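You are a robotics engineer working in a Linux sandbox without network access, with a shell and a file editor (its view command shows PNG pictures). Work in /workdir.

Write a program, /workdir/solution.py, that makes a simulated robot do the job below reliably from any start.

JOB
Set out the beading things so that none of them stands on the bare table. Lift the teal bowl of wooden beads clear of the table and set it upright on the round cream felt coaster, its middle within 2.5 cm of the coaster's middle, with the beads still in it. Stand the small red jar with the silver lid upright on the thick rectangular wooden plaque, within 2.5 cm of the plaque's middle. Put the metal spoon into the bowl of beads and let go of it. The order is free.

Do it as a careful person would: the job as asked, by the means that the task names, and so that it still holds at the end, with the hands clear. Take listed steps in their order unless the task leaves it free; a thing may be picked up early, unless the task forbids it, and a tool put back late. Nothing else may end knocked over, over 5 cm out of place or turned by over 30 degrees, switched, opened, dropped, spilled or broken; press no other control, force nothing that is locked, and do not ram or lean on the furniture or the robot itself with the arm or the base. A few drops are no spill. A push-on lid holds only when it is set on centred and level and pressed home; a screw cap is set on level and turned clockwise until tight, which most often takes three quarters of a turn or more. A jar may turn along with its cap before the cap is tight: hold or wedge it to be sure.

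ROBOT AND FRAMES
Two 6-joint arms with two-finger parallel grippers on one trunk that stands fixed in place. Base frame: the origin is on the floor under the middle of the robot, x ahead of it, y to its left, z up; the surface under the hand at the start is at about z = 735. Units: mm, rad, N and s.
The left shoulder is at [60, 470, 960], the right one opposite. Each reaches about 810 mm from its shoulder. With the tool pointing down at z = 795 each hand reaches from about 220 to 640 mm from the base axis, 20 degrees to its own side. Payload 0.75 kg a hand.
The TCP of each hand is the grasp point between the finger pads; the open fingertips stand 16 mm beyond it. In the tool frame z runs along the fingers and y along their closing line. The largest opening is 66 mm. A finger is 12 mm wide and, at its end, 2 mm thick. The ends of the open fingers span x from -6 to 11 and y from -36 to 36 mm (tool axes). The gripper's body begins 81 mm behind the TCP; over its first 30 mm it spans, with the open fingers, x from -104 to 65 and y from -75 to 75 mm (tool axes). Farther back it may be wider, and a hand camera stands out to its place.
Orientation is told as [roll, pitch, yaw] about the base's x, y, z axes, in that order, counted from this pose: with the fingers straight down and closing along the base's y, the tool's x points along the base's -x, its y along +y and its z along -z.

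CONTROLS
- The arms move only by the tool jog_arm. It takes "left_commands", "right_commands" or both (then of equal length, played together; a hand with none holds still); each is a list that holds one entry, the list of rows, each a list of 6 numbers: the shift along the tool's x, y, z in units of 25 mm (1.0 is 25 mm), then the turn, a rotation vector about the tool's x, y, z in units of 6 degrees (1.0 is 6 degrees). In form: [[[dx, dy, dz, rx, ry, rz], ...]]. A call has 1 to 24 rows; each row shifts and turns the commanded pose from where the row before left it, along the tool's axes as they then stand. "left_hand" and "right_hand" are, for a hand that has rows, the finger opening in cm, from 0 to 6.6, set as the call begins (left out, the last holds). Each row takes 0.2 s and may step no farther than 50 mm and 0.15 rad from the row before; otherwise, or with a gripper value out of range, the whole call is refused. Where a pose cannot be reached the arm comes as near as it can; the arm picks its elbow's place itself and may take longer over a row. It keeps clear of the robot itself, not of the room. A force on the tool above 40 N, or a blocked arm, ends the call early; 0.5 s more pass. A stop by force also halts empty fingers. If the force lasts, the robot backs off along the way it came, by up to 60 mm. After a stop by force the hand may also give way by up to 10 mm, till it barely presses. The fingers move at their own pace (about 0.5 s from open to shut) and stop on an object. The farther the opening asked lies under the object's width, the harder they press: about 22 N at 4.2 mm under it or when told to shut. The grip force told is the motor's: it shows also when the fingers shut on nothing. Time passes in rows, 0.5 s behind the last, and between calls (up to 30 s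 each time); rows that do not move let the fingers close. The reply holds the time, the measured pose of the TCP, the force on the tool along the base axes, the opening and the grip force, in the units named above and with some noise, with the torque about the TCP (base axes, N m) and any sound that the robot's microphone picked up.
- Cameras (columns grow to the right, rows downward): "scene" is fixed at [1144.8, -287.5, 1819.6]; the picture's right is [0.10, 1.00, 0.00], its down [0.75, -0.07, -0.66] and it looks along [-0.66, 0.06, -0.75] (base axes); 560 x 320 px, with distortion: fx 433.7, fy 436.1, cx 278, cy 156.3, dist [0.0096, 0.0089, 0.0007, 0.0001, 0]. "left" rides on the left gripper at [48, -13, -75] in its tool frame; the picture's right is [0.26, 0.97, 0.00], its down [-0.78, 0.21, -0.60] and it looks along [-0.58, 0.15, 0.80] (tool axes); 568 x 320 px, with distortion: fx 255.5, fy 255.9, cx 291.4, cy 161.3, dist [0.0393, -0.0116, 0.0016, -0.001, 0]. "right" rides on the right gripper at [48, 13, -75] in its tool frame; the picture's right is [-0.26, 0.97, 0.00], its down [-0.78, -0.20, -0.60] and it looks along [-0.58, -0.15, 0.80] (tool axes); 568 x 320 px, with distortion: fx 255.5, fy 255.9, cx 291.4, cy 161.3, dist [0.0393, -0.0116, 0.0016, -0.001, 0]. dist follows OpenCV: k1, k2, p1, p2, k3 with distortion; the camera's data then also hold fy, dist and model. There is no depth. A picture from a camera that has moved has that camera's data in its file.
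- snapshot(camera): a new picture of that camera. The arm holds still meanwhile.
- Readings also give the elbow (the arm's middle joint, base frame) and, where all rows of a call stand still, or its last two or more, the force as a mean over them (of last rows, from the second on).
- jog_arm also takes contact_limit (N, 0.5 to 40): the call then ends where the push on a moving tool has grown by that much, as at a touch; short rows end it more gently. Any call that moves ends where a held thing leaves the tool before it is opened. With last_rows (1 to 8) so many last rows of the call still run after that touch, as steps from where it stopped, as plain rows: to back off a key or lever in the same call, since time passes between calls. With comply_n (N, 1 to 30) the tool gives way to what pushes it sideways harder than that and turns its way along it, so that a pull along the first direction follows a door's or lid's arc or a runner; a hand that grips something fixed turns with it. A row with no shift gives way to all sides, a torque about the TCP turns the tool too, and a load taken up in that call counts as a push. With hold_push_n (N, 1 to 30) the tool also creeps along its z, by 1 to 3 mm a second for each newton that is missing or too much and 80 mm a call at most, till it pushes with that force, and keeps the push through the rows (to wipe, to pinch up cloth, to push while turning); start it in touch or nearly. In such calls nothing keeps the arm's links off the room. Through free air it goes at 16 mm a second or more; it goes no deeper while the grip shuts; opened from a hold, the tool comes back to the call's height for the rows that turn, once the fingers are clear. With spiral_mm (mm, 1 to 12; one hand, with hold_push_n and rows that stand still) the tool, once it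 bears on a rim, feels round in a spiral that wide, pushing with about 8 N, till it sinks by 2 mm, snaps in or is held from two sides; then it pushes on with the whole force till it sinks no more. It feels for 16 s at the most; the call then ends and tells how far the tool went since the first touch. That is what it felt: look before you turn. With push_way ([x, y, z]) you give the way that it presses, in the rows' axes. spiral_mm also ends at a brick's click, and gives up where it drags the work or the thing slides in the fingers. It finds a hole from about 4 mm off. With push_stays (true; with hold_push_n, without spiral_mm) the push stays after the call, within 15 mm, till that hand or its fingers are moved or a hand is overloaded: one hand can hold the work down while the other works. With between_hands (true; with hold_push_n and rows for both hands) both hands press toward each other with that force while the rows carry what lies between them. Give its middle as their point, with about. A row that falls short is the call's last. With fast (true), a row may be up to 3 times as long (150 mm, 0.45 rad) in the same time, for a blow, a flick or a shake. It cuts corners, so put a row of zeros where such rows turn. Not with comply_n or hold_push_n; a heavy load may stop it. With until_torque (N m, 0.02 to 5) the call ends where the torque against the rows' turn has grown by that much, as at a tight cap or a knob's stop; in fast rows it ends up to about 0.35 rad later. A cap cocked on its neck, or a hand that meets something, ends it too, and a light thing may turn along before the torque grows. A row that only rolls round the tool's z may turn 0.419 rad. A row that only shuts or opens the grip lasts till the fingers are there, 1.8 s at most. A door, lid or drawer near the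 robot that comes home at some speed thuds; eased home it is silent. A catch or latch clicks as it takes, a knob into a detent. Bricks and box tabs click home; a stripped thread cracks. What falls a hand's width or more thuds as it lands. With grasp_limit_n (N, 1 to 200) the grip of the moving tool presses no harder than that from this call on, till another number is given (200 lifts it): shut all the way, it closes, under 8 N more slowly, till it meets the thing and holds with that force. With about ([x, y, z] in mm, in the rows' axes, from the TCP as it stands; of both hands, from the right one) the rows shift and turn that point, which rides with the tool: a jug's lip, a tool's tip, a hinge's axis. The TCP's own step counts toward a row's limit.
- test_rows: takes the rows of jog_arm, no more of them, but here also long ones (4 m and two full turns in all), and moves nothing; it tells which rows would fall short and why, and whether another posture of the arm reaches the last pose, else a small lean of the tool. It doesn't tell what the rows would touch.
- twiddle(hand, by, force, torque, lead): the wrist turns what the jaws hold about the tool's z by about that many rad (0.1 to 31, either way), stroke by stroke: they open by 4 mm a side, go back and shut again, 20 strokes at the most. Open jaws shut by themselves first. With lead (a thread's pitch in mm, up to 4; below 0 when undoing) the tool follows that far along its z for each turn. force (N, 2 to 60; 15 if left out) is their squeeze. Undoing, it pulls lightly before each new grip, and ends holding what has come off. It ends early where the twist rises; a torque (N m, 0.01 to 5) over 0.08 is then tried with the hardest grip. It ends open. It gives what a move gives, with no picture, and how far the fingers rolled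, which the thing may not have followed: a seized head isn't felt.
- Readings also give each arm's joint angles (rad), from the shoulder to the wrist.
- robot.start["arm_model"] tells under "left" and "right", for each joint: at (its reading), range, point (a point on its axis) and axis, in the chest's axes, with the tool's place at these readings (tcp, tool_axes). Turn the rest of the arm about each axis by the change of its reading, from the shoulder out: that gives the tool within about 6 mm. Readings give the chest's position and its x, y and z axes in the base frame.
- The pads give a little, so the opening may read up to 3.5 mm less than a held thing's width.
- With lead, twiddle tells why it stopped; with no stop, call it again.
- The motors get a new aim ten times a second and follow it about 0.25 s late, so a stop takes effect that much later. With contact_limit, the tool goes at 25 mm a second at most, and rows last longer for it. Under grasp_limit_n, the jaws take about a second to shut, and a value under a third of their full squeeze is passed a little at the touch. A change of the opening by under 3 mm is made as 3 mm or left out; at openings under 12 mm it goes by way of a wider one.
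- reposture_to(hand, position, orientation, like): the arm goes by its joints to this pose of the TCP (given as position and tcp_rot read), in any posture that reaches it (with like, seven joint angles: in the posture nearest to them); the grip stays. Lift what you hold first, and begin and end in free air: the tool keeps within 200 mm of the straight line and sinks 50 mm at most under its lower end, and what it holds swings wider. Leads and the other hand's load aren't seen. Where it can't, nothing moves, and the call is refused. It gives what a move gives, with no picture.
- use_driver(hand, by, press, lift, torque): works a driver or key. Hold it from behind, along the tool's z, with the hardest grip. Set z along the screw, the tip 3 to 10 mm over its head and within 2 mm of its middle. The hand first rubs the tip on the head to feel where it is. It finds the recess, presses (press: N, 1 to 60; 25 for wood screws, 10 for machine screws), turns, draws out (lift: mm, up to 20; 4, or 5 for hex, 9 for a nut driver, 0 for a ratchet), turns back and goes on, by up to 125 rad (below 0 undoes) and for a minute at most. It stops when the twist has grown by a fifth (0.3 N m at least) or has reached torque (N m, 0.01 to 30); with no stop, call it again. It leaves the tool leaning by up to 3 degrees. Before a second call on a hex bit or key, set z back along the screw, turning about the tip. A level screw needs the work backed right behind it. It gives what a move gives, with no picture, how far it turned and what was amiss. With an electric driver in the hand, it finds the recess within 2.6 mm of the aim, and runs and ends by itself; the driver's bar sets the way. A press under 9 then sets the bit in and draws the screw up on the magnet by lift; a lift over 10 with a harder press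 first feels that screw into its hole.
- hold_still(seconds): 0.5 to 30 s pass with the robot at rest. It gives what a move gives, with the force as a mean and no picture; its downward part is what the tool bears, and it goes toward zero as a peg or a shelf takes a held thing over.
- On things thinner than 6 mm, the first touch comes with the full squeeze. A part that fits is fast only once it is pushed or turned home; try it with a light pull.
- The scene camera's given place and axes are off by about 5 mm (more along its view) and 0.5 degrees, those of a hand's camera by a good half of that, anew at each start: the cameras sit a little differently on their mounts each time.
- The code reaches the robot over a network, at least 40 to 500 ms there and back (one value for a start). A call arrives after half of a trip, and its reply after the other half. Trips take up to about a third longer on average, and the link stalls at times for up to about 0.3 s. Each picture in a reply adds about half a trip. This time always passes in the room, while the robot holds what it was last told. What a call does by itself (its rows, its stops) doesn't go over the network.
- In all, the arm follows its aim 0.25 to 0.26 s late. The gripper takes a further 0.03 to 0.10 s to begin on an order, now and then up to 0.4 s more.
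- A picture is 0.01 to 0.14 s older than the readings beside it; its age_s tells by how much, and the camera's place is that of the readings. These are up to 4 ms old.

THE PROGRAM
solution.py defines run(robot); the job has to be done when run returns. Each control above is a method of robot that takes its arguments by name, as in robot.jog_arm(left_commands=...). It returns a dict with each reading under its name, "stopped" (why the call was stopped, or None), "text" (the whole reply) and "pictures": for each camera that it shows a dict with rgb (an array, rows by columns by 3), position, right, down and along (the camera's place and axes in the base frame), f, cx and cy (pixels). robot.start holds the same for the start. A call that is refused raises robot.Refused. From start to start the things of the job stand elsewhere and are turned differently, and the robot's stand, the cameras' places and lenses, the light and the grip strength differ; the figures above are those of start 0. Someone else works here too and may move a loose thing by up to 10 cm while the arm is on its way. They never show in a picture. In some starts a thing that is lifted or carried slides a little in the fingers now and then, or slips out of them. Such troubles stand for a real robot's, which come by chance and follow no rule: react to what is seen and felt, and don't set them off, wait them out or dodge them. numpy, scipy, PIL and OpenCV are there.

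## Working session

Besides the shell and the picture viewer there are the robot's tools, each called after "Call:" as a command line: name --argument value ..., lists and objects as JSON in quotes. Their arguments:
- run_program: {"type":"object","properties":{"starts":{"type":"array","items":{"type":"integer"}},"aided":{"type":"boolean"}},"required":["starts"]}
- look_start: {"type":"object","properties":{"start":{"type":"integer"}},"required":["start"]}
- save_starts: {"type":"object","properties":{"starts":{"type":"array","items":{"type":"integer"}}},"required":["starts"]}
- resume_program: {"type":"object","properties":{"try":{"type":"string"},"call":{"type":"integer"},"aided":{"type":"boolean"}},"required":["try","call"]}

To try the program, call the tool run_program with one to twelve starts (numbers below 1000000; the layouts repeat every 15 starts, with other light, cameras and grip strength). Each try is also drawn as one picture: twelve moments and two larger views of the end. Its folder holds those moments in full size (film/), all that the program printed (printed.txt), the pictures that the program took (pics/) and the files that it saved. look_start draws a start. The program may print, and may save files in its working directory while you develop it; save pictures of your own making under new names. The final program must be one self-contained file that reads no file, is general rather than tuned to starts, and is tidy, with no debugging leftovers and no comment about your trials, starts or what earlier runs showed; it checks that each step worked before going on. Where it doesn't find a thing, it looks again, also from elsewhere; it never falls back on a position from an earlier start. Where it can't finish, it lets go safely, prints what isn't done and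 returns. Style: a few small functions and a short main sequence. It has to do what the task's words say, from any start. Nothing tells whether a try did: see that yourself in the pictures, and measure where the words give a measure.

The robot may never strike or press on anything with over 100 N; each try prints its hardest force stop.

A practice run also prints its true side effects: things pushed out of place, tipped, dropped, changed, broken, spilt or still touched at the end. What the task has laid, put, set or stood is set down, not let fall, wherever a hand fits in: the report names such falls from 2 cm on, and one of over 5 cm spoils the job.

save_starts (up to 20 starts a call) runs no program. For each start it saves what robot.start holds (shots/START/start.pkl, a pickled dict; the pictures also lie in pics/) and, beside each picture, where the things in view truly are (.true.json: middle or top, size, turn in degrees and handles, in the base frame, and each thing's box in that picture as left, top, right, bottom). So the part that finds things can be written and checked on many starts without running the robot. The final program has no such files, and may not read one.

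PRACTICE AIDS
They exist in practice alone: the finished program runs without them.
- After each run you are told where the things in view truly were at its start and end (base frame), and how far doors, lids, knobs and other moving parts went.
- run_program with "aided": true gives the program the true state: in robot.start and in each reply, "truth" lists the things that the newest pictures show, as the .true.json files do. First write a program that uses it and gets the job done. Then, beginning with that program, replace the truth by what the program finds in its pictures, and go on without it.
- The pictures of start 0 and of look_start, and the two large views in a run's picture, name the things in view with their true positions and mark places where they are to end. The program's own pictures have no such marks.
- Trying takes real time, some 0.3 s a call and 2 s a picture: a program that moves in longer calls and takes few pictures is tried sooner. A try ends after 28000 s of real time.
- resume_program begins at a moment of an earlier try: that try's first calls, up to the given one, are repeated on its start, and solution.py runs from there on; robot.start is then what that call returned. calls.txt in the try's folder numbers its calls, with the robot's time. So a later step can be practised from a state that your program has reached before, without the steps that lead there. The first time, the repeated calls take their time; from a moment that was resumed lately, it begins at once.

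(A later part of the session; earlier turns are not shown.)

```bash
cd /workdir; cat dev/p2_plan.py
```

```text
# ---------------------------------------------------------------- planning

# Upright cylinders (radius, height) that enclose each thing. "handle" is the spoon's end on the bowl's rim.
BULK = {
    "jar": [(27, 66)], "bowl": [(70, 56)], "coaster": [(50, 12)], "plaque": [(72, 16)], "spoon": [(70, 14)],
    "fallen jar": [(42, 52)], "handle": [(28, 82)], "caddy": [(160, 162), (145, 225), (50, 385)],
}
# Balls (x, y, z, radius) that enclose the hand, in tool axes.
FINGER = [(0, -3, -5, 10), (0, 7, -35, 17), (0, 17, -65, 22)]  # y counts outward from its pad
BODY = ([(x, y, -101, 22) for x in (-15, 15) for y in (-55, 0, 55)]
        + [(48, 0, -90, 27), (-50, 0, -105, 32), (-80, 0, -110, 32), (0, 0, -150, 42), (0, 0, -200, 48)])


def tool_axes(poses):
    angles = np.asarray(poses, float)[..., [5, 3, 4]]
    turn = Rotation.from_euler("ZXY", angles.reshape(-1, 3)).as_matrix()
    return turn.reshape(angles.shape[:-1] + (3, 3)) * [-1, 1, -1]


def shifted(poses, shift):
    return poses + np.concatenate([shift, np.zeros_like(shift)], -1)


def raised(poses, height):
    return shifted(poses, np.array([0.0, 0.0, height]))


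def backed(poses, distance):
    """The poses drawn back along the fingers."""
    return shifted(poses, -distance * tool_axes(poses)[..., 2])


def viewpoint(poses, place, height):
    """The poses raised, and turned about the wrist so that the hand's camera has the thing at the place in view."""
    wrist = backed(raised(poses, height), HAND)
    x, y, z = np.moveaxis(place[:3] + [0, 0, 20] - wrist[..., :3], -1, 0)
    cos, sin = np.cos(poses[..., 5]), np.sin(poses[..., 5])
    wrist[..., 3] = np.arctan2(y * cos - x * sin, -z)
    wrist[..., 4] = rad(7) - np.arctan2(x * cos + y * sin, np.hypot(y * cos - x * sin, z))
    return backed(wrist, (wrist - raised(poses, height))[..., 2:3] / tool_axes(wrist)[..., 2:, 2])


# A hand pose in a thing's own axes, a handicap against choosing it, the fingers' opening and the range of widths held.
Grip = namedtuple("Grip", "pose handicap opening held")
# How each thing is handled. rest: its (x, y, z, tip) on its base; balls: its bulk in its own axes;
# hover: how high it is brought in over its goal, which leaves room for a slide in the fingers.
Handling = namedtuple("Handling", "base grips rest balls hover")
HANDLING = {
    "jar": Handling(
        "plaque",
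        [Grip(backed(np.array([0, 0, 55, 0, pitch, 0]), -15), 8 * (pitch + 0.2) ** 2, 66, (42, 56))
         for pitch in rad(np.arange(-45, 1, 7.5))],
        (0, 0, 16, 0), [(0, 0, 22, 30), (0, 0, 45, 30)], 48),
    "fallen jar": Handling(
        "plaque",
        [Grip(np.array([-4, 0, 25, 0, pitch, yaw]), 0, 66, (42, 56))
         for pitch in rad(np.arange(-60, 46, 7.5)) for yaw in (0, np.pi)],
        (-25, 0, 49, rad(90)), [(-11, 0, 25, 30), (11, 0, 25, 30)], 48),
    "bowl": Handling(
        "coaster",
        [Grip(np.array([0, -s * 64, 43, s * rad(16), pitch, 0]), 12 * pitch ** 2, 50, (1.5, 9))
         for s in (-1, 1) for pitch in rad([-24, -12, 0, 12, 24])],
        (0, 0, 12, 0), [(42 * np.cos(a), 42 * np.sin(a), 32, 32) for a in rad(np.arange(0, 360, 45))], 52),
    "spoon": Handling(
        "bowl",  # the lower finger of a rolled hand is set nearer, to get under the stem
        [Grip(backed(np.array([x, 8 * roll * np.cos(yaw), 0, roll, pitch, yaw]), 16),
              25 * roll ** 2 + 4 * pitch ** 2 + abs(x + 18) / 25 + yaw / 6, 32, (0.8, 14))
         for x in (-28, -18, -8, 2) for roll in rad(np.arange(-40, 41, 8))
         for pitch in rad(np.arange(-54, 55, 9)) for yaw in (0, np.pi)],
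        (-25, 0, 38, rad(22)), [(x, 0, 10, 14) for x in (-58, -20, 20, 56)], 38),
}
YAWS = rad(np.arange(0, 360, 15))
INFEASIBLE = 1000.0  # the cost from which on a pose is out of reach or meets something
AWKWARD = 18.0  # the cost from which on the spoon may be drawn nearer first
UPPER_ARM, FOREARM, HAND = 306.0, 300.0, 200.0  # lengths from the shoulder to the elbow, the wrist and the TCP
# Shut fingertips set into the spoon's head, to draw it nearer.
DRAGS = [Grip(backed(np.array([46, 0, 7, 0, pitch, yaw]), 9), 4 * pitch ** 2, 0, None)
         for pitch in rad([-54, -45, -36, -27, 27, 36, 45, 54]) for yaw in YAWS]
RANDOM = np.random.default_rng(0)
CARRY = 54.0  # how high a load is lifted
NEAR, FAR = 58.0, 110.0  # how far the hand is raised to look
# A move. spot: a place on the table at which the thing is laid down on its way, or None for its base.
Plan = namedtuple("Plan", "cost name side grip pick_yaw put_yaw spot")


def free_spots(name, places, edge):
    """Places on the table that are well away from its near edge and from the other things."""
    spots = np.array([(x, y, TABLE, 0) for x, y in grid(np.array([edge + 195.0, 0.0]), 100, 350, 50)])
    return spots[clearance(spots[:, None, :3], 85, without(places, name)) > 0]


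def holding(place, yaws, grips, rest=(0, 0, 0, 0)):
    """Hand poses [yaw, grip] that hold a thing at a place, or at its rest on a base at that place."""
    grips = np.array(grips, float).reshape(-1, 6)
    turn = Rotation.from_euler("z", np.reshape(yaws, (-1, 1))).as_matrix()
    tip = Rotation.from_euler("y", rest[3]).as_matrix()
    points = place[:3] + np.einsum("nij,gj->ngi", turn, grips[:, :3] @ tip.T + rest[:3])
    axes = (turn @ tip)[:, None] @ tool_axes(grips) * [-1, 1, -1]
    angles = Rotation.from_matrix(axes.reshape(-1, 3, 3)).as_euler("ZXY")[:, [1, 2, 0]]
    return np.concatenate([points, angles.reshape(points.shape)], -1)


def posture(side, poses, axes):
    """Elbow, wrist and the slack to each of the arm's limits (below zero: beyond it)."""
    fingers = axes[..., 2]
    wrist = poses[..., :3] - HAND * fingers
    arm = wrist - SHOULDER[side]
    out, rise = np.hypot(arm[..., 0], arm[..., 1]), arm[..., 2]
    span = np.hypot(out, rise)
    cosine = (UPPER_ARM ** 2 + span ** 2 - FOREARM ** 2) / (2 * UPPER_ARM * span)
    slope = np.arctan2(rise, out) + np.arccos(np.clip(cosine, -1, 1))
    elbow = SHOULDER[side] + UPPER_ARM * np.stack(
        [np.cos(slope) * arm[..., 0] / out, np.cos(slope) * arm[..., 1] / out, np.sin(slope)], -1)
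    forearm = (wrist - elbow) / np.linalg.norm(wrist - elbow, axis=-1, keepdims=True)
    hinge = np.cross(forearm, fingers)
    level = (hinge[..., 1] * arm[..., 0] - hinge[..., 0] * arm[..., 1]) / out
    bend = np.arctan2(level, (forearm * fingers).sum(-1))
    spin = np.arctan2((hinge * axes[..., 0]).sum(-1), (hinge * axes[..., 1]).sum(-1))
    reach = np.where(rise < 46, 302 + np.sqrt(np.maximum(FOREARM ** 2 - (rise - 46) ** 2, 0)),  # shoulder at its stop
                     np.sqrt(np.maximum(604 ** 2 - rise ** 2, 0)))
    slack = [np.maximum(reach - out - 13, 0) / 9, (reach - out - 13) / 14, (out - 150) / 25, (bend - 0.25) / 0.12,
             (2.1 - bend) / 0.1, np.minimum((2.9 - abs(spin)) / 0.12, 4.5 - abs(spin))]
    return elbow, wrist, slack


def clearance(centres, radii, places, floor=False):
    """Least gap between balls [..., ball] and the things, the robot's platform and maybe the table."""
    x, y, z = np.moveaxis(centres, -1, 0)
    gaps = [np.hypot(np.maximum(x - 160, 0), np.maximum(z - 833, 0))]
    if floor:
        gaps.append(z - TABLE)
    for name, place in places.items():
        off = np.hypot(x - place[0], y - place[1])
        gaps += [np.hypot(np.maximum(off - r, 0), np.maximum(z - place[2] - h, 0)) for r, h in BULK[name]]
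    return (np.min(gaps, axis=0) - radii).min(-1)


def strain(side, poses, places, touched=(), load=(), opening=66):
    """Cost of each pose: it grows near the arm's limits and near things that are not to be touched."""
    axes = tool_axes(poses)
    elbow, wrist, slack = posture(side, poses, axes)
    others = {name: place for name, place in places.items() if name not in touched}
    fingers = [(x, way * (y + opening / 2), z, radius) for x, y, z, radius in FINGER for way in (-1, 1)]
    for balls, things, floor in ((fingers + list(load), others, False), (BODY, places, True)):
        balls = np.array(balls, float)
        centres = poses[..., None, :3] + np.einsum("...ij,bj->...bi", axes, balls[:, :3])
        slack.append((clearance(centres, balls[:, 3], things, floor) - 4) / 14)
    slack.append((clearance(np.linspace(elbow, wrist, 5, axis=-2), 45, places) - 4) / 20)
    least = np.min(slack, axis=0)
    return 5 * np.exp(-np.maximum(slack, 0)).sum(0) + (least < 0) * INFEASIBLE * (1 - least)


def load_balls(plan):
    """The held thing's bulk in tool axes."""
    pose = plan.grip.pose
    return [(*(tool_axes(pose).T @ (ball[:3] - pose[:3])), ball[3]) for ball in HANDLING[plan.name].balls]


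def without(places, *names):
    return {name: place for name, place in places.items() if name not in names}


def pick_costs(side, name, grips, places):
    """The yaws at which the thing can be taken, and the cost [yaw, grip] of that."""
    yaws = places[name][3:] if LOOKS[name].period else YAWS
    poses = holding(places[name], yaws, [grip.pose for grip in grips])
    looking = np.array([viewpoint(poses, places[name], height) for height in (NEAR, FAR)])
    taking, touched = np.array([poses, raised(poses, NEAR)]), (name, "coaster", "plaque")
    costs = np.maximum(strain(side, looking, places, touched),
                       strain(side, taking, places, touched, opening=grips[0].opening)).max(0)
    return yaws, costs + [grip.handicap for grip in grips]


def put_costs(side, name, grips, places, spot=None):
    """The cost [yaw, grip] of setting the thing on its base, or at a spot on the table."""
    base = HANDLING[name].base
    place, rest = (places[base], HANDLING[name].rest) if spot is None else (spot, (0, 0, 0, 0))
    poses = holding(place, YAWS, grips, rest)
    stages = np.array([poses, raised(poses, NEAR), viewpoint(poses, place, NEAR)])
    costs = strain(side, stages, without(places, name, "handle"), touched=(base,) * (spot is None)).max(0)
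    if base == "bowl" and spot is None:  # fingers that lean far would meet its rim
        costs += 2 * INFEASIBLE * (np.hypot(1.4 * poses[..., 3], poses[..., 4]) > rad(43))
    return costs


def choose(name, places, spots=(None,), whim=0.0):
    """The cheapest way to bring the thing to its base, or to one of the spots. A whim varies the choice."""
    grips = HANDLING[name].grips
    poses, plans = np.array([grip.pose for grip in grips]), []
    for side in SHOULDER:
        yaws, picks = pick_costs(side, name, grips, places)
        picks += whim * RANDOM.random(picks.shape)
        fit = np.argsort(picks.min(0))[:120 // len(spots) + 8]
        for spot in spots:
            puts = put_costs(side, name, poses[fit], places, spot)
            costs = picks.min(0)[fit] + puts.min(0)
            best = costs.argmin()
            further = 0 if spot is None else apart(spot, places.get(HANDLING[name].base, spot)) / 100
            plans.append(Plan(costs[best] + further, name, side, grips[fit[best]], yaws[picks[:, fit[best]].argmin()],
                              YAWS[puts[:, best].argmin()], spot))
    return min(plans, key=lambda plan: plan.cost)


def drawn(poses):
    """The poses at the end of a drag: drawn back level, and more upright."""
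    way = tool_axes(poses)[..., 2] * [1, 1, 0]
    return shifted(poses, -90 * way / np.linalg.norm(way, axis=-1, keepdims=True)) * [1, 1, 1, 1, 0.6, 1]


def choose_drag(places, whim):
    """The cheapest way to draw the spoon nearer."""
    spoon, poses, plans = places["spoon"], [grip.pose for grip in DRAGS], []
    for side in SHOULDER:
        ends = strain(side, drawn(holding(spoon, spoon[3], poses)), without(places, "spoon"), opening=0)
        costs = np.maximum(pick_costs(side, "spoon", DRAGS, places)[1], ends)[0] + whim * RANDOM.random(len(DRAGS))
        plans.append(Plan(costs.min(), "spoon", side, DRAGS[costs.argmin()], None, None, spoon))
    return min(plans, key=lambda plan: plan.cost)


def polar(side, pose, order="XYZ"):
    """A pose as seen from the shoulder: bearing, distance, height and three angles."""
    x, y = pose[:2] - SHOULDER[side][:2]
    bearing = np.arctan2(y, x)
    turn = Rotation.from_euler("ZXY", [pose[5] - bearing, pose[3], pose[4]])
    return np.r_[bearing, np.hypot(x, y), pose[2], turn.as_euler(order)]


def between(side, start, goal, count, detour=(0, 0, 0), keep_level=False):
    """Poses from start to goal that swing round the shoulder, with a detour in bearing, distance and height."""
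    order, share = "ZXY" if keep_level else "XYZ", np.linspace(0, 1, count + 1)[:, None]
    path = (1 - share) * polar(side, start, order) + share * polar(side, goal, order)
    bearing, distance, z = (path[:, :3] + np.minimum(1, 4 * np.minimum(share, 1 - share)) * detour).T
    yaw, roll, pitch = Rotation.from_euler(order, path[:, 3:]).as_euler("ZXY").T
    x, y = SHOULDER[side][:2]
    return np.c_[x + distance * np.cos(bearing), y + distance * np.sin(bearing), z, roll, pitch, yaw + bearing]


def route(side, start, goal, places, load=None):
    """The easiest free path. A load, given by its plan, is kept low and over the table, so that it cannot fall far."""
    detours = np.array([(swing, out, up) for swing in (0, -0.25, 0.25) for out in (0, -50, 50, -100, 100, -160)
                        for up in (0, 20, 45, 90, 140)])
    keep_level = load is not None and load.name != "spoon"
    paths = np.array([between(side, start, goal, 16, detour, keep_level) for detour in detours])
    if load:
        costs = strain(side, paths[:, 1:-1], without(places, load.name, "handle"), load=load_balls(load))
        costs += np.maximum(min(start[0], goal[0]) - paths[:, 1:-1, 0], 0) / 5
    else:
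        costs = strain(side, paths[:, 1:-1], places)
    fuss = abs(detours - [0, 0, 0 if load else 20]) @ [6, 0.015, 0.15 if load else 0.01]
    return paths[(costs.max(1) + costs.mean(1) + fuss).argmin()]
```

```bash
cd /workdir; cat dev/p3_job.py
```

```text
# ---------------------------------------------------------------- acting

ROUNDS = 24
PAIRS = ["plaque", "jar", "bowl", "coaster"]  # the things that end up standing on each other
PARTNER = {"plaque": "jar", "jar": "plaque", "fallen jar": "plaque", "bowl": "coaster", "coaster": "bowl"}


class Trouble(Exception):
    """A step did not go as planned: look again and start it anew."""


class Arm:
    """One arm with its gripper and camera, and its latest readings."""

    def __init__(self, robot, side):
        self.robot, self.side, self.reading = robot, side, robot.start
        out = np.sign(SHOULDER[side][1])
        self.home = np.r_[330, out * 446, 1070, 0, rad(-25), out * rad(-20)]
        self.lookout = np.r_[330, out * 170, 1070, 0, rad(5), out * rad(-20)]

    @property
    def pose(self):
        yaw, roll, pitch = Rotation.from_euler("xyz", self.reading[self.side + "_tcp_rot"]).as_euler("ZXY")
        return np.r_[self.reading[self.side + "_position"], roll, pitch, yaw]

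    @property
    def width(self):
        return self.reading[self.side + "_grip_width"]

    def holds(self, grip):
        return grip.held[0] < self.width < grip.held[1] and self.reading[self.side + "_grip_force"] > 8

    def jog(self, rows, **options):
        try:
            self.reading = self.robot.jog_arm(**{self.side + "_commands": [rows.tolist()]}, **options)
        except self.robot.Refused as refusal:
            raise Trouble(refusal)
        if self.reading["stopped"]:
            raise Trouble(self.reading["stopped"])

    def grip(self, opening):
        """Sets the fingers. A stop by force halts them, so that is tried again."""
        for _ in range(3):
            with suppress(Trouble):
                return self.jog(np.zeros((4, 6)), **{self.side + "_hand": opening / 10})
        raise Trouble("the fingers do not move")

    def follow(self, path, pace=20, **options):
        """Runs through the poses, at up to pace mm a row."""
        poses = [self.pose]
        for goal in path:
            change = abs(polar(self.side, goal) - polar(self.side, poses[-1]))
            count = max(np.linalg.norm((goal - poses[-1])[:3]) / pace, (change[0] + change[3:].sum()) / 0.13)
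            poses.extend(between(self.side, poses[-1], goal, int(count) + 1)[1:])
        axes = tool_axes(poses)
        inward = axes[:-1].transpose(0, 2, 1)
        rows = np.hstack([np.einsum("nij,nj->ni", inward, np.diff(poses, axis=0)[:, :3]) / 25,
                          Rotation.from_matrix(inward @ axes[1:]).as_rotvec() / rad(6)])
        for part in np.array_split(rows, (len(rows) + 23) // 24):
            self.jog(part, **options)

    def move(self, goal, within):
        """Goes to a near pose, and makes up for what the joints' friction swallows."""
        for _ in range(4):
            if np.linalg.norm((goal - self.pose)[:3]) < within:
                return
            self.follow([goal], 12)
        if np.linalg.norm((goal - self.pose)[:3]) > within + 8:
            raise Trouble("the hand did not arrive")

    def travel(self, goal, places, load=None, within=10):
        if np.linalg.norm((goal - self.pose)[:3]) > within:
            self.follow(route(self.side, self.pose, goal, places, load)[1:], 20 if load else 35)
            self.move(goal, within)

    def step(self, over, rise):
        """A short step up or down that also steers the hand over a pose."""
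        error = np.r_[(over - self.pose)[:2], 0, wrap(over - self.pose)[3:]]
        self.follow([raised(self.pose + 0.4 * error, rise)])

    def lower(self, goal, beyond):
        """Steps down over the goal till something bears the hand, or it is that far beyond the goal."""
        heights, forces = [self.pose[2]], []
        while heights[-1] > goal[2] - beyond and len(heights) < 60:
            self.step(goal, -3)
            heights.append(self.pose[2])
            if heights[0] - heights[-1] > 4 or len(heights) > 9:  # the joints' slack is taken up
                forces.append(self.reading[self.side + "_wrist_force"][2])
                steps, push = (3, 7) if heights[-1] < goal[2] + 8 else (8, 14)
                stalled = len(forces) > steps and heights[-1 - steps] - heights[-1] < 0.8 * steps
                if stalled or forces[-1] > np.median(forces) + push:
                    self.step(self.pose, 4)  # eases the push, so that the fingers can move freely
                    break
        log("lower", np.round(np.array(heights[-7:]) - goal[2], 1), np.array(forces[-5:]), np.median(forces), len(heights))  # DEV

    def withdraw(self):
        """Rises straight up till the fingers are above the things."""
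        start = self.pose
        for _ in range(24):
            if self.pose[2] < TABLE + 110:
                self.step(start, 7)

    def view(self):
        picture = self.robot.snapshot(camera=self.side)["pictures"][self.side]
        return View(picture, backed(self.pose, -16)[:3])


class Room:
    """Where the things are, as far as the cameras have shown."""

    def __init__(self, robot):
        self.robot, self.arms = robot, {side: Arm(robot, side) for side in SHOULDER}
        self.places, self.scene = {}, View(robot.start["pictures"]["scene"])
        self.offset, self.offsets = np.zeros(4), []  # from the scene camera's reckoning to a hand's; all seen so far
        self.refuted = {name: [] for name in LOOKS}  # places at which a close look did not show the thing
        self.spoon_plan = None  # the plan by which the spoon was last carried to the bowl
        self.setbacks = 0

    def paired(self, name, within):
        """True if the jar or the bowl stands on its base, or if the base bears it, within that distance."""
        partner = self.places.get(PARTNER.get(name))
        return name in self.places and partner is not None and apart(self.places[name], partner) < within

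    def undone(self):
        """The things that have not been seen in their places."""
        spoon_in = "handle" in self.places
        done = {"fallen jar" if "fallen jar" in self.places else "jar": self.paired("jar", 17),
                "bowl": self.paired("bowl", 19 if spoon_in else 15), "spoon": spoon_in}
        return [name for name in done if not done[name]]

    def covers_base(self, name):
        return self.paired(name, BULK[name][0][0] + 45)

    def missing(self, names):
        return [name for name in names if not {name, "fallen " + name} & set(self.places)]

    def search(self, view, name):
        """The best place of a thing in a view, on the table or on its base, and its score."""
        spots = grid(self.places[name], 128, 128, 4) if name in self.places else WORKTOP
        if view.fingertips is not None:
            spots = spots[np.hypot(*(spots - view.fingertips[:2]).T) < 430]
        others = without(self.places, name, "handle")
        for other, place in without(others, PARTNER.get(name)).items():
            spots = spots[np.hypot(*(spots - place[:2]).T) > BULK[other][0][0] - 5]
        if name == "spoon":
            view = view.blanked((place, *cylinder) for other, place in others.items() for cylinder in BULK[other][:2])
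        place, score = view.find(LOOKS[name], spots, self.places[name][2] if name in self.places else TABLE)
        if place is not None and name in HANDLING and name in PARTNER:
            base = PARTNER[name]
            place[2] = TABLE + BULK[base][0][1] * (base in self.places and apart(place, self.places[base]) < 55)
            place, score = view.near(name, place, 24)
        log("search", name, place, round(score, 2))  # DEV
        return place, score

    def note(self, view, names):
        """Finds the things in a view. A known one counts as moved only where it shows clearly better elsewhere."""
        moved = False
        for name in names:
            look, known = LOOKS[name], self.places.get(name)
            place, score = self.search(view, name)
            doubted = place is None or any(apart(place, spot) < 30 for spot in self.refuted[name])
            if known is None and score > look.least * (1.1 if doubted else max(0.8, 1 - 0.04 * self.setbacks)):
                self.places[name] = place
            elif known is not None and score > look.least and name == "bowl" and apart(place, known) < 40:
                self.places[name] = place  # the same camera has shown the coaster, so this tells best how well it sits
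            elif known is not None and score > max(look.least, view.match(look, np.r_[known, 0, 0][None])[0] + 0.15):
                turned = name == "spoon" and abs(wrap(place - known)[3]) > 0.2
                if turned or apart(place, known) > (40 if self.paired(name, 17) else 10):
                    self.forget(name)
                    self.places[name], moved = place, True
            if name == "jar" and self.missing([name]) and self.setbacks:
                self.note(view, ["fallen jar"])
        return moved

    def forget(self, name):
        self.places = without(self.places, name, "handle" if name == "bowl" else name)

    def glance(self, *names):
        """Takes a scene picture. True if one of the things has moved."""
        picture = self.robot.snapshot(camera="scene")["pictures"]["scene"]
        self.scene = View({**picture, "position": picture["position"] + self.offset[:3]})
        return self.note(self.scene, names)

    def sight(self, arm, name, place, reach):
        """The thing's place as the hand's camera shows it, within reach of where it is expected."""
        found, score = arm.view().near(name, place, reach)
        log("sight", name, found, round(score, 2))  # DEV
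        if score < LOOKS[name].faint:
            self.forget(name)
            self.refuted[name].append(place)
            raise Trouble(f"the {name} is not where it should be")
        return found

    def align(self, offset):
        """Takes another offset of the scene camera's reckoning, and shifts all places along."""
        step = (offset - self.offset) * [1, 1, 0, 0]
        self.places = {name: place + step for name, place in self.places.items()}
        self.offset = self.offset + step

    def park(self):
        for arm in self.arms.values():
            arm.withdraw()
            arm.travel(arm.home, self.places, within=25)
            if arm.width < 60:
                arm.grip(66)

    def look_around(self, names):
        """Looks with the hands' cameras for what the scene camera does not show clearly."""
        left, right = self.arms.values()
        for arm, pose in ((left, left.home), (left, left.lookout), (right, right.lookout), (right, right.home)):
            if self.missing(names) and (pose is arm.lookout or names == ["caddy"]):
                arm.travel(pose + [0, 0, 0, 0, 0, 0.4 * np.sin(2 * self.setbacks)], self.places, within=25)
                scenes = [self.scene]
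                self.glance(*self.missing(names))
                sought = self.missing(names)
                self.note(arm.view(), sought)
                for name in set(sought) & set(self.places):  # even a faint trace in a scene picture is more exact
                    traces = [scene.near(name, self.places[name], 48) for scene in (*scenes, self.scene)]
                    place, score = max(traces, key=lambda trace: trace[1])
                    log("trace", name, place, round(score, 2))  # DEV
                    if score > LOOKS[name].faint:
                        self.places[name] = place
                self.park()

    def peek(self):
        """Looks for the spoon's handle on the bowl's rim, from over where it was let go."""
        plan, (bowl, pose) = self.spoon_plan, goal_of(self.spoon_plan, self.places)
        arm, yaw = self.arms[plan.side], plan.put_yaw + 0.6 * np.sin(2 * len(self.refuted["handle"]))
        rim = np.r_[bowl[:2] - 70 * np.array([np.cos(yaw), np.sin(yaw)]), bowl[2], yaw]
        arm.travel(viewpoint(pose, bowl, FAR), self.places)
        with suppress(Trouble):
            self.places["handle"] = self.sight(arm, "handle", rim, 30)
        self.park()

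    def survey(self):
        """With the hands out of the way, looks for all things."""
        if self.offsets:
            self.align(np.mean(self.offsets, axis=0))
        self.park()
        self.forget("fallen jar")
        self.glance(*self.missing(["caddy"]))
        self.look_around(["caddy"])
        self.note(self.scene, PAIRS)
        self.look_around(PAIRS)
        if "handle" not in self.places:
            self.note(self.scene, ["spoon"])
        if self.spoon_plan and self.missing(["bowl", "spoon", "handle"]) == ["spoon", "handle"]:
            self.peek()
        if "handle" not in self.places:
            self.look_around(["spoon"])


def best_plan(room, name):
    """The way to the thing's base; or to a free spot, if the move is easier in two grips."""
    places = room.places
    plan, spots = choose(name, places, whim=room.setbacks), free_spots(name, places, room.scene.table_edge())
    if plan.cost > 12 and len(spots):
        first = choose(name, places, spots, whim=room.setbacks)
        second = choose(name, {**places, name: np.r_[first.spot[:3], first.put_yaw]})
        if first.cost + second.cost + 3 < plan.cost:
            plan = first
    if name == "spoon" and plan.cost > AWKWARD:
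        plan = min(plan, choose_drag(places, room.setbacks), key=lambda plan: plan.cost)
    log("plan", plan.name, plan.side, round(plan.cost, 1), plan.grip.pose[:3], np.degrees([*plan.grip.pose[3:], plan.pick_yaw or 0, plan.put_yaw or 0]), plan.spot, "off", room.offset)  # DEV
    return plan


def prepare(room):
    """Plans the next move, and makes it exact by a close look at the base with the hand that is to do it."""
    limit = INFEASIBLE * (1.5 if room.setbacks else 1)
    plans = (best_plan(room, name) for name in room.undone() if not room.missing([name, HANDLING[name].base]))
    plan = next((plan for plan in plans if plan.cost < limit), None)
    if plan is None:
        raise Trouble("what is left is out of sight or out of reach")
    if plan.spot is None and not room.covers_base(plan.name):
        arm, (place, pose) = room.arms[plan.side], goal_of(plan, room.places)
        arm.travel(viewpoint(pose, place, NEAR), room.places)
        room.align(room.offset + room.sight(arm, HANDLING[plan.name].base, place, 42) - place)
        room.offsets.append(room.offset)
        if strain(plan.side, raised(goal_of(plan, room.places)[1], HANDLING[plan.name].hover), {}) > limit:
            raise Trouble("the base is farther off than it seemed")
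    return plan


def goal_of(plan, places):
    """The place on which the thing is to be set, and the hand's pose that does so."""
    handling = HANDLING[plan.name]
    place, rest = (places[handling.base], handling.rest) if plan.spot is None else (plan.spot, (0, 0, 0, 0))
    return place, holding(place, plan.put_yaw, plan.grip.pose, rest)[0, 0]


def take(room, arm, plan):
    """Closes in on the thing under the hand's camera and grips it. Returns the hand's pose."""
    name, place = plan.name, room.places[plan.name]

    def pose():
        return holding(place, place[3] if LOOKS[name].period else plan.pick_yaw, plan.grip.pose)[0, 0]

    arm.travel(viewpoint(pose(), place, FAR), room.places)
    place = room.sight(arm, name, place, 48)
    room.offsets.append(room.offset + np.clip(place - room.places[name], -20, 20))
    arm.move(viewpoint(pose(), place, NEAR), within=6)
    place = room.sight(arm, name, place, 18)
    if room.covers_base(name):
        room.align(room.offset + place - room.places[name])
    if strain(arm.side, pose(), room.places, (name, "coaster", "plaque"), opening=plan.grip.opening) > 1.5 * INFEASIBLE:
        raise Trouble(f"the {name} is not where this grip fits")
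    arm.grip(plan.grip.opening)
    arm.move(raised(pose(), NEAR), within=6)
    if name == "spoon":
        tilt = abs(np.sin(plan.grip.pose[3]))
        arm.lower(raised(pose(), (plan.grip.opening / 2 + 5) * tilt), 18)  # till the lower finger meets the table
        if plan.grip.held:
            arm.grip(plan.grip.opening - 18)
            arm.step(arm.pose, -1 - 12 * tilt)  # closing has lifted the lower finger
    else:
        arm.lower(pose(), -1.5)
        if arm.pose[2] > pose()[2] + 20:
            raise Trouble(f"the fingers have landed on the {name}")
    log("grasp", name, pose(), arm.pose - pose())  # DEV
    arm.grip(0)
    return pose()


def deliver(room, arm, plan):
    """Lifts the gripped thing, carries it over its goal and sets it down."""
    name = plan.name

    def check_grip():
        if not arm.holds(plan.grip):
            raise Trouble(f"the {name} is not in the fingers")

    check_grip()
    arm.move(raised(arm.pose, CARRY), within=6)
    for _ in range(3):
        check_grip()
        pose = goal_of(plan, room.places)[1]
        arm.travel(raised(pose, HANDLING[name].hover), room.places, plan, within=5)
        if not room.glance(HANDLING[name].base):
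            break
    check_grip()
    arm.lower(pose, 3 if name == "spoon" and plan.spot is None else 12)
    log("put", name, pose, arm.pose - pose)  # DEV


def put_back(room, arm, plan, pose):
    """After a mishap, sets what the hand still holds down where it was taken, or else where it is."""
    with suppress(Trouble):
        if apart(arm.pose, pose) > 30:
            arm.travel(raised(pose, CARRY), room.places, plan)
    with suppress(Trouble):
        arm.lower(np.r_[arm.pose[:2], pose[2], arm.pose[3:]], 12)


def transfer(room, plan):
    """Moves a thing as planned, lets go of it and looks where it came to rest."""
    name, arm = plan.name, room.arms[plan.side]
    pose = take(room, arm, plan)
    try:
        deliver(room, arm, plan)
    except Trouble:
        if arm.width > 0.8 and arm.pose[2] > pose[2] + 20:
            put_back(room, arm, plan, pose)
        raise
    finally:
        room.forget(name)
        if name == "spoon":
            room.spoon_plan = plan if plan.spot is None else None
        if arm.width > 0.8:
            arm.grip(plan.grip.opening)
    arm.withdraw()
    if name != "spoon":
        place = np.r_[goal_of(plan, room.places)[0][:3], plan.put_yaw]
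        if plan.spot is None:
            name, place[2] = name.removeprefix("fallen "), TABLE + BULK[PARTNER[name]][0][1]
        arm.move(viewpoint(arm.pose, place, 15), within=15)
        room.places[name] = room.sight(arm, name, place, 36)


def drag(room, plan):
    """Draws the spoon over the table toward the robot, bearing lightly on its head."""
    arm = room.arms[plan.side]
    take(room, arm, plan)
    room.forget("spoon")
    arm.follow([drawn(arm.pose)], 6, hold_push_n=3, push_way=(-tool_axes(arm.pose)[2]).tolist())


def run(robot):
    room = Room(robot)
    room.note(room.scene, ["caddy", *PAIRS])
    for _ in range(ROUNDS):
        try:
            room.survey()
            if not room.undone():
                return
            plan = prepare(room)
            (transfer if plan.grip.held else drag)(room, plan)
        except Trouble as trouble:
            print("Trying again:", trouble)
            room.setbacks += 1
    with suppress(Trouble):
        room.survey()
    if room.undone():
        print("Not done:", ", ".join(room.undone()))
```

```bash
cd /workdir/runs/034_start154; ls; cat printed.txt | head -60; grep -n -i "stop\|force" calls.txt | head -30; sed -n 180,215p calls.txt | cut -c1-260
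```

```text
calls.txt
film
film.png
pics
printed.txt
solution.py
Trying again: stopped in row 3 (left hand): the held thing left the tool; the commanded pose is now the measured one
Trying again: the hand did not arrive
Trying again: stopped in row 3 (left hand): the force on the tool passed its limit at 40 N (the readings are from after the stop); the commanded pose is now the measured one
Trying again: stopped in row 3 (left hand): the force on the tool passed its limit at 40 N (the readings are from after the stop); the commanded pose is now the measured one
Trying again: stopped in row 3 (left hand): the force on the tool passed its limit at 40 N (the readings are from after the stop); the commanded pose is now the measured one
Trying again: stopped in row 3 (left hand): the force on the tool passed its limit at 40 N (the readings are from after the stop); the commanded pose is now the measured one
Trying again: stopped in row 3 (left hand): the force on the tool passed its limit at 40 N (the readings are from after the stop); the commanded pose is now the measured one
Trying again: stopped in row 5 (left hand): the held thing left the tool; the commanded pose is now the measured one
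Trying again: stopped in row 3 (left hand): the force on the tool passed its limit at 40 N (the readings are from after the stop); the commanded pose is now the measured one
Trying again: stopped in row 3 (left hand): the force on the tool passed its limit at 40 N (the readings are from after the stop); the commanded pose is now the measured one
Trying again: stopped in row 3 (left hand): the force on the tool passed its limit at 40 N (the readings are from after the stop); the commanded pose is now the measured one
Trying again: the spoon is not where it should be
Trying again: stopped in row 3 (left hand): the force on the tool passed its limit at 40 N (the readings are from after the stop); the commanded pose is now the measured one
Trying again: stopped in row 5 (left hand): the held thing left the tool; the commanded pose is now the measured one
Trying again: the spoon is not where it should be
Trying again: stopped in row 3 (left hand): the force on the tool passed its limit at 40 N (the readings are from after the stop); the commanded pose is now the measured one
Trying again: stopped in row 10 (left hand): the held thing left the tool; the commanded pose is now the measured one
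180 211.6 s jog_arm
181 212.4 s jog_arm
182 213.3 s jog_arm
183 214.1 s jog_arm
184 214.9 s jog_arm
185 215.8 s jog_arm
186 216.6 s jog_arm
187 217.4 s jog_arm
188 218.3 s jog_arm
189 219.1 s jog_arm
190 219.9 s jog_arm
191 220.7 s jog_arm
192 221.6 s jog_arm
193 222.4 s jog_arm
194 223.2 s jog_arm
195 224.1 s jog_arm
196 224.9 s jog_arm
197 225.7 s jog_arm
198 226.5 s jog_arm
199 228.4 s jog_arm
200 229.2 s jog_arm
201 230.8 s jog_arm
202 232.5 s jog_arm
203 234.3 s jog_arm
204 235.2 s jog_arm
205 236.0 s jog_arm
206 236.8 s jog_arm
207 237.7 s jog_arm
208 238.5 s jog_arm
209 239.4 s jog_arm
210 240.2 s jog_arm
211 241.3 s jog_arm
212 242.1 s jog_arm
213 242.9 s jog_arm
214 246.8 s jog_arm
215 250.6 s jog_arm
```

```bash
cd /workdir; cat dev/p9_dev.py; cat tmp/pv.py; cat tmp/sm.py; cat tmp/t_tab.py
```

```text
# ---- development hooks
import json, time as _time
_LOG, _TRUTH, _PICS = [], {}, []
_NM = {'wood bead bowl': 'bowl', 'bead jar': 'jar', 'wool coaster': 'coaster', 'wooden plaque': 'plaque', 'bead spoon': 'spoon', 'turning tool caddy basket': 'caddy'}
np.set_printoptions(precision=2, suppress=True, linewidth=250)


_OUT, _print = [], print


def print(*words):
    _OUT.append(' '.join(str(w) for w in words))


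def log(*words):
    extra = ''
    words = [w.replace('fallen jar', 'Fjar') if isinstance(w, str) else w for w in words]
    _TRUTH.update({'Fjar': _TRUTH['jar']} if 'jar' in _TRUTH else {})
    if words[0] in ('sight', 'search', 'trace') and words[2] is not None and words[1] in _TRUTH:
        t = _TRUTH[words[1]]
        extra = f" err {np.round(words[2][:2] - t['centre'][:2], 1)} z {words[2][2] - t.get('foot_top_z', [735])[0]:.1f} tyaw {t.get('yaw')}"
    print(*words, extra)


class _Proxy:
    def __init__(self, robot):
        self._robot, self.start, self.Refused, self.n, self.last = robot, robot.start, robot.Refused, 0, robot.start
        if 'scene' not in (robot.start.get('pictures') or {}):
            self.start = {**robot.start, 'pictures': robot.snapshot(camera='scene')['pictures']}
        self._see(robot.start)

    def _see(self, reply):
        for t in reply.get('truth') or []:
            if t['name'] in _NM:
                n = _NM[t['name']]
                old = _TRUTH.get(n)
                if old and np.hypot(*np.subtract(t['centre'], old['centre'])[:2]) > 25 and not any(
                        self.last.get(s + '_grip_force', 0) > 8 or reply.get(s + '_grip_force', 0) > 8 for s in ('left', 'right')):
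                    print('MOVED', n, old['centre'], t['centre'], old.get('yaw'), t.get('yaw'))
                _TRUTH[n] = t
        return reply

    def snapshot(self, camera):
        self.n += 1
        reply = self._see(self._robot.snapshot(camera=camera))
        _PICS.append(dict(n=self.n, camera=camera, truth=dict(_TRUTH), seen=[_NM[t['name']] for t in reply.get('truth') or [] if t['name'] in _NM],
                          reading={k: v for k, v in self.last.items() if k.endswith(('position', 'tcp_rot', 'width', 'grip_force'))}))
        print(f"#{self.n} snap {camera}", {k: (*[int(x) for x in v['centre']], v.get('tilt')) for k, v in _TRUTH.items() if k not in ('caddy', 'Fjar')} if camera == 'scene' else '')
        return reply

    def jog_arm(self, **kw):
        self.n += 1
        reply = self.last = self._see(self._robot.jog_arm(**kw))
        s = 'left' if 'left_commands' in kw else 'right'
        held = ''
        if reply[s + '_grip_force'] > 8:
            p = np.array(reply[s + '_position'])
            near = min((k for k in ('jar', 'bowl', 'spoon') if k in _TRUTH), key=lambda k: np.linalg.norm(_TRUTH[k]['centre'] - p), default=None)
            if near:
                R = Rotation.from_euler('xyz', reply[s + '_tcp_rot']).as_matrix() * [-1, 1, -1]
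                held = f"HELD {near} {np.round(R.T @ (_TRUTH[near]['centre'] - p))} tilt {_TRUTH[near].get('tilt')}"
        sound = [f'{k}={v}' for k, v in reply.items() if 'sound' in k or 'hear' in k]
        print(f"  #{self.n} {s[0]} t{reply['clock']} n{len(kw[s + '_commands'][0])}", reply[s + '_position'], np.degrees(reply[s + '_tcp_rot']).round().astype(int),
              'F', reply[s + '_wrist_force'], 'w', reply[s + '_grip_width'], reply[s + '_grip_force'], held, *sound, 'STOP ' + reply['stopped'] if reply['stopped'] else '')
        return reply


_run = run
_init = Room.__init__


def _seeded(self, robot):
    _init(self, robot)
    if robot.start.get('clock', 0) > 5 and _SEED:
        robot.snapshot('scene')
        for n, z in (('jar', 751), ('plaque', 735), ('bowl', 747), ('coaster', 735)):
            self.places[n] = np.r_[_TRUTH[n]['centre'][:2], z, rad(_TRUTH[n].get('yaw', 0))]


_SEED = True
Room.__init__ = _seeded


def run(robot):
    try:
        _run(_Proxy(robot))
    finally:
        json.dump(_PICS, open('pics.json', 'w'), default=lambda o: np.asarray(o).tolist())
        open('log.txt', 'w').write('\n'.join(_OUT))


_TIP = False
_deliver = deliver


def deliver(room, arm, plan):
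    global _TIP
    if _TIP and plan.name == 'jar':
        _TIP = False
        random = np.random.default_rng(int(room.places['jar'][0] * 1000))
        here, there = arm.pose, room.places['plaque']
        arm.move(raised(here, 40), 6)
        spot = here[:2] + (there[:2] - here[:2]) * random.uniform(0, 0.4)
        arm.move(np.r_[spot, here[2] + 40, 0, here[4] + rad(60), here[5] + random.uniform(-2, 2)], 6)
        arm.move(raised(arm.pose, -35), 6)
        arm.grip(66)
        raise Trouble('TEST: jar laid down')
    _deliver(room, arm, plan)
import sys,glob,json,os
from dev import *
def pics(run):
    d=glob.glob(f'/workdir/runs/{run}')[0]; M=json.load(open(d+'/pics.json')); F=[f for f in sorted(glob.glob(d+'/pics/*.png')) if not os.path.basename(f).startswith('000')]
    out={}; F=F[-len(M):]
    for m,f in zip(M,F):
        assert m['camera'] in f
        c={k:(np.array(v) if isinstance(v,list) else v) for k,v in json.load(open(f[:-4]+'.json')).items()}; m['pic']=c; m['file']=f; out[m['n']]=m
    return out
def rgb(m): m['pic']['rgb']=np.ascontiguousarray(cv2.imread(m['file'])[:,:,::-1]); return m['pic']
if __name__=='__main__':
    ims=[]; k=float(sys.argv[1])
    for a in sys.argv[2:]:
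        r,ns=a.split(':'); P=pics(r)
        for n in ns.split(','):
            im=cv2.resize(rgb(P[int(n)])['rgb'],None,fx=k,fy=k,interpolation=cv2.INTER_AREA); cv2.putText(im,f'{r} {n}',(3,14),0,.5,(255,255,0),1); ims.append(im)
    grid(ims,int(1420//ims[0].shape[1]))
# one-screen summary of runs: sm.py PREFIX
import sys,glob,re,json,numpy as np
for d in sorted(glob.glob(f'/workdir/runs/{sys.argv[1]}*'),key=lambda d:int(d.split('start')[-1])):
    L=[l.rstrip() for l in open((glob.glob(d+'/log.txt')+[d+'/printed.txt'])[0]) if l.strip()]; n=0; out=[]; fmax=0; last=None
    for l in L:
        m=re.match(r'\s*#(\d+)',l)
        if m: n=int(m.group(1))
        l=re.sub(r' +',' ',l).replace('[ ','[').replace(' ]',']').replace(', ',',')
        w=l.split()
        if l.startswith('plan'): 
            x=f"{w[1]}/{w[2][0]}{float(w[3]):.0f}"+('' if 'None' in l else '*')
            if out and out[-1].startswith('\n  '+w[1]) and out[-1].count(' ')==2: out.pop()
            out.append('\n  '+x)
        elif l.startswith('sight'):
            m=re.search(r'\] ([-\d.]+) ?(err (\[.*?\]))?',l); out.append(f"{w[1][:2]}:{m.group(1) if m else 'none'}"+(str(np.round([float(v) for v in m.group(3)[1:-1].split()]).astype(int).tolist()).replace(' ','') if m and m.group(3) else ''))
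        elif l.startswith(('grasp','put')): out.append(f"{w[0]}{float(re.findall(r'\[(.*?)\]',l)[1].split()[2]):+.0f}")
        elif l.startswith('peek'): out.append('peek:'+w[-1])
        elif l.startswith('trace'): out.append('trace:'+w[1]+l[l.index(']')+1:l.index(' z ') if ' z ' in l else None] if ']' in l else 'trace:none')
        elif l.startswith(('Trying','Not done','Trace','MOVED')): out.append(f'<<{n} {l[:110]}>>')
        elif 'sound' in l: out.append(f'<<{n} {l[l.index("sound"):][:60]}>>')
        m=re.search(r' F \[(.*?)\]',l)
        if m: fmax=max(fmax,np.linalg.norm([float(v) for v in m.group(1).split(',')]))
        if 'snap scene' in l: last=l
    T=eval(last[last.index('{'):]) if last and '{' in last else {}
    e=lambda a,b: f"{np.hypot(T[a][0]-T[b][0],T[a][1]-T[b][1]):.0f}" if a in T and b in T else '?'
    print(d.split('/')[-1],f"calls {n} Fmax {fmax:.0f} jar {e('jar','plaque')} bowl {e('bowl','coaster')} spoon {e('spoon','bowl')}",*out)
import sys
from t_loc2 import true_places
exec(''.join(open(f'/workdir/dev/{p}.py').read() for p in ('p0_head','p1_vision','p2_plan','p3_job')))
from multiprocessing import Pool
def log(*a): pass
EDGE=[200,200,200,250,200,200,250,300,250,250,200,250,200,200,200]
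class R:
    setbacks=0; offset=0
    @property
    def scene(self): return self
    def table_edge(self): return self.edge
def one(s):
    r=R(); r.edge=EDGE[s%15]+int(sys.argv[1]); r.places=P=true_places(s); out=[]
    for n in ('jar','bowl','spoon'):
        p=best_plan(r,n); out.append(f"{p.side[0]}{p.cost:.0f}"+('' if p.spot is None else '*' if p.grip.held else 'D'))
        if n!='spoon': P[n]=P[HANDLING[n].base]+[0,0,HANDLING[n].rest[2],0]
    return f"{s}:"+','.join(out)
if __name__=='__main__': print(*Pool(2).map(one,range(15)))
```

```bash
cd /workdir/runs/034_start154; ls pics | grep png | tr '\n' ' '; echo; grep -n snapshot calls.txt | head -40 | tr '\n' ';'; python -c "
import cv2,numpy as np
fs=['190','192','251','253','336','338']
ims=[cv2.imread(f'pics/{f}_left.png') for f in fs]
for f,im in zip(fs,ims): cv2.putText(im,f,(3,14),0,.5,(255,255,0),1)
cv2.imwrite('/workdir/tmp/m.png',np.vstack([np.hstack(ims[i:i+2]) for i in (0,2,4)]))
"; for f in 190 192 251 253 336 338; do cat pics/${f}_left.json | tr -d '\n ' | cut -c1-330; echo; done
```

```text
000_left.png 000_right.png 000_scene.png 006_scene.png 009_right.png 011_right.png 015_right.png 049_scene.png 089_right.png 092_scene.png 095_right.png 097_right.png 1012_scene.png 1015_left.png 1017_left.png 101_right.png 1029_scene.png 1031_scene.png 1032_left.png 1036_left.png 1038_left.png 1105_scene.png 1108_scene.png 1109_left.png 1114_left.png 1116_left.png 1157_scene.png 1160_scene.png 1161_left.png 1166_left.png 1169_scene.png 1171_scene.png 1172_left.png 1176_left.png 1179_left.png 1253_scene.png 1256_scene.png 1257_left.png 1262_left.png 1265_left.png 1304_scene.png 1307_left.png 1309_left.png 1342_scene.png 1384_scene.png 1386_right.png 1388_right.png 1393_right.png 1429_scene.png 142_scene.png 1456_scene.png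 1458_right.png 182_right.png 186_scene.png 190_left.png 192_left.png 248_scene.png 251_left.png 253_left.png 333_scene.png 336_left.png 338_left.png 409_scene.png 412_left.png 414_left.png 493_scene.png 496_left.png 499_left.png 577_scene.png 580_left.png 582_left.png 662_scene.png 665_left.png 667_left.png 735_scene.png 738_left.png 740_left.png 782_scene.png 785_left.png 787_left.png 863_scene.png 866_left.png 868_left.png 942_scene.png 945_left.png 947_left.png 
4:4 15.0 s snapshot;6:6 21.0 s snapshot;8:8 25.4 s snapshot;11:11 28.4 s snapshot;40:40 61.9 s snapshot;75:75 93.2 s snapshot;77:77 97.7 s snapshot;79:79 103.4 s snapshot;81:81 107.6 s snapshot;84:84 110.5 s snapshot;120:120 146.5 s snapshot;157:157 179.4 s snapshot;160:160 185.2 s snapshot;163:163 195.4 s snapshot;165:165 197.6 s snapshot;217:217 252.6 s snapshot;220:220 263.0 s snapshot;222:222 265.1 s snapshot;297:297 340.8 s snapshot;300:300 351.4 s snapshot;302:302 353.7 s snapshot;369:369 421.9 s snapshot;372:372 432.5 s snapshot;374:374 434.6 s snapshot;450:450 509.3 s snapshot;453:453 519.8 s snapshot;456:456 522.8 s snapshot;531:531 596.6 s snapshot;534:534 607.1 s snapshot;536:536 609.2 s snapshot;614:614 685.5 s snapshot;617:617 695.9 s snapshot;619:619 697.9 s snapshot;685:685 764.1 s snapshot;688:688 774.2 s snapshot;690:690 776.3 s snapshot;731:731 821.1 s snapshot;734:734 831.2 s snapshot;736:736 833.4 s snapshot;811:811 907.5 s snapshot;{"position":[533.8,160.1,946.1],"right":[0.8558,-0.4736,0.2081],"down":[-0.5108,-0.8369,0.1967],"along":[0.081,-0.2746,-0.9581],"f":255.5,"cx":291.4,"cy":161.3,"fy":255.9,"dist":[0.0393,-0.0116,0.0016,-0.001,0],"model":"radial","age_s":0.022}

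{"position":[545.3,162.1,894.9],"right":[0.8569,-0.4637,0.2252],"down":[-0.4992,-0.8554,0.1382],"along":[0.1285,-0.2308,-0.9644],"f":255.5,"cx":291.4,"cy":161.3,"fy":255.9,"dist":[0.0393,-0.0116,0.0016,-0.001,0],"model":"radial","age_s":0.026}

{"position":[514.3,157.3,945.0],"right":[0.8014,-0.5577,0.2162],"down":[-0.5851,-0.806,0.0898],"along":[0.1242,-0.1984,-0.9722],"f":255.5,"cx":291.4,"cy":161.3,"fy":255.9,"dist":[0.0393,-0.0116,0.0016,-0.001,0],"model":"radial","age_s":0.041}

{"position":[534.8,161.6,891.2],"right":[0.7719,-0.5837,0.2521],"down":[-0.6045,-0.7966,0.0063],"along":[0.1971,-0.1572,-0.9677],"f":255.5,"cx":291.4,"cy":161.3,"fy":255.9,"dist":[0.0393,-0.0116,0.0016,-0.001,0],"model":"radial","age_s":0.025}

{"position":[515.6,150.2,946.9],"right":[0.8169,-0.531,0.2253],"down":[-0.5606,-0.8229,0.0928],"along":[0.1361,-0.2021,-0.9698],"f":255.5,"cx":291.4,"cy":161.3,"fy":255.9,"dist":[0.0393,-0.0116,0.0016,-0.001,0],"model":"radial","age_s":0.046}

{"position":[537.3,162.2,894.4],"right":[0.7929,-0.5523,0.2573],"down":[-0.5728,-0.8197,0.0054],"along":[0.2078,-0.1517,-0.9663],"f":255.5,"cx":291.4,"cy":161.3,"fy":255.9,"dist":[0.0393,-0.0116,0.0016,-0.001,0],"model":"radial","age_s":0.04}
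```

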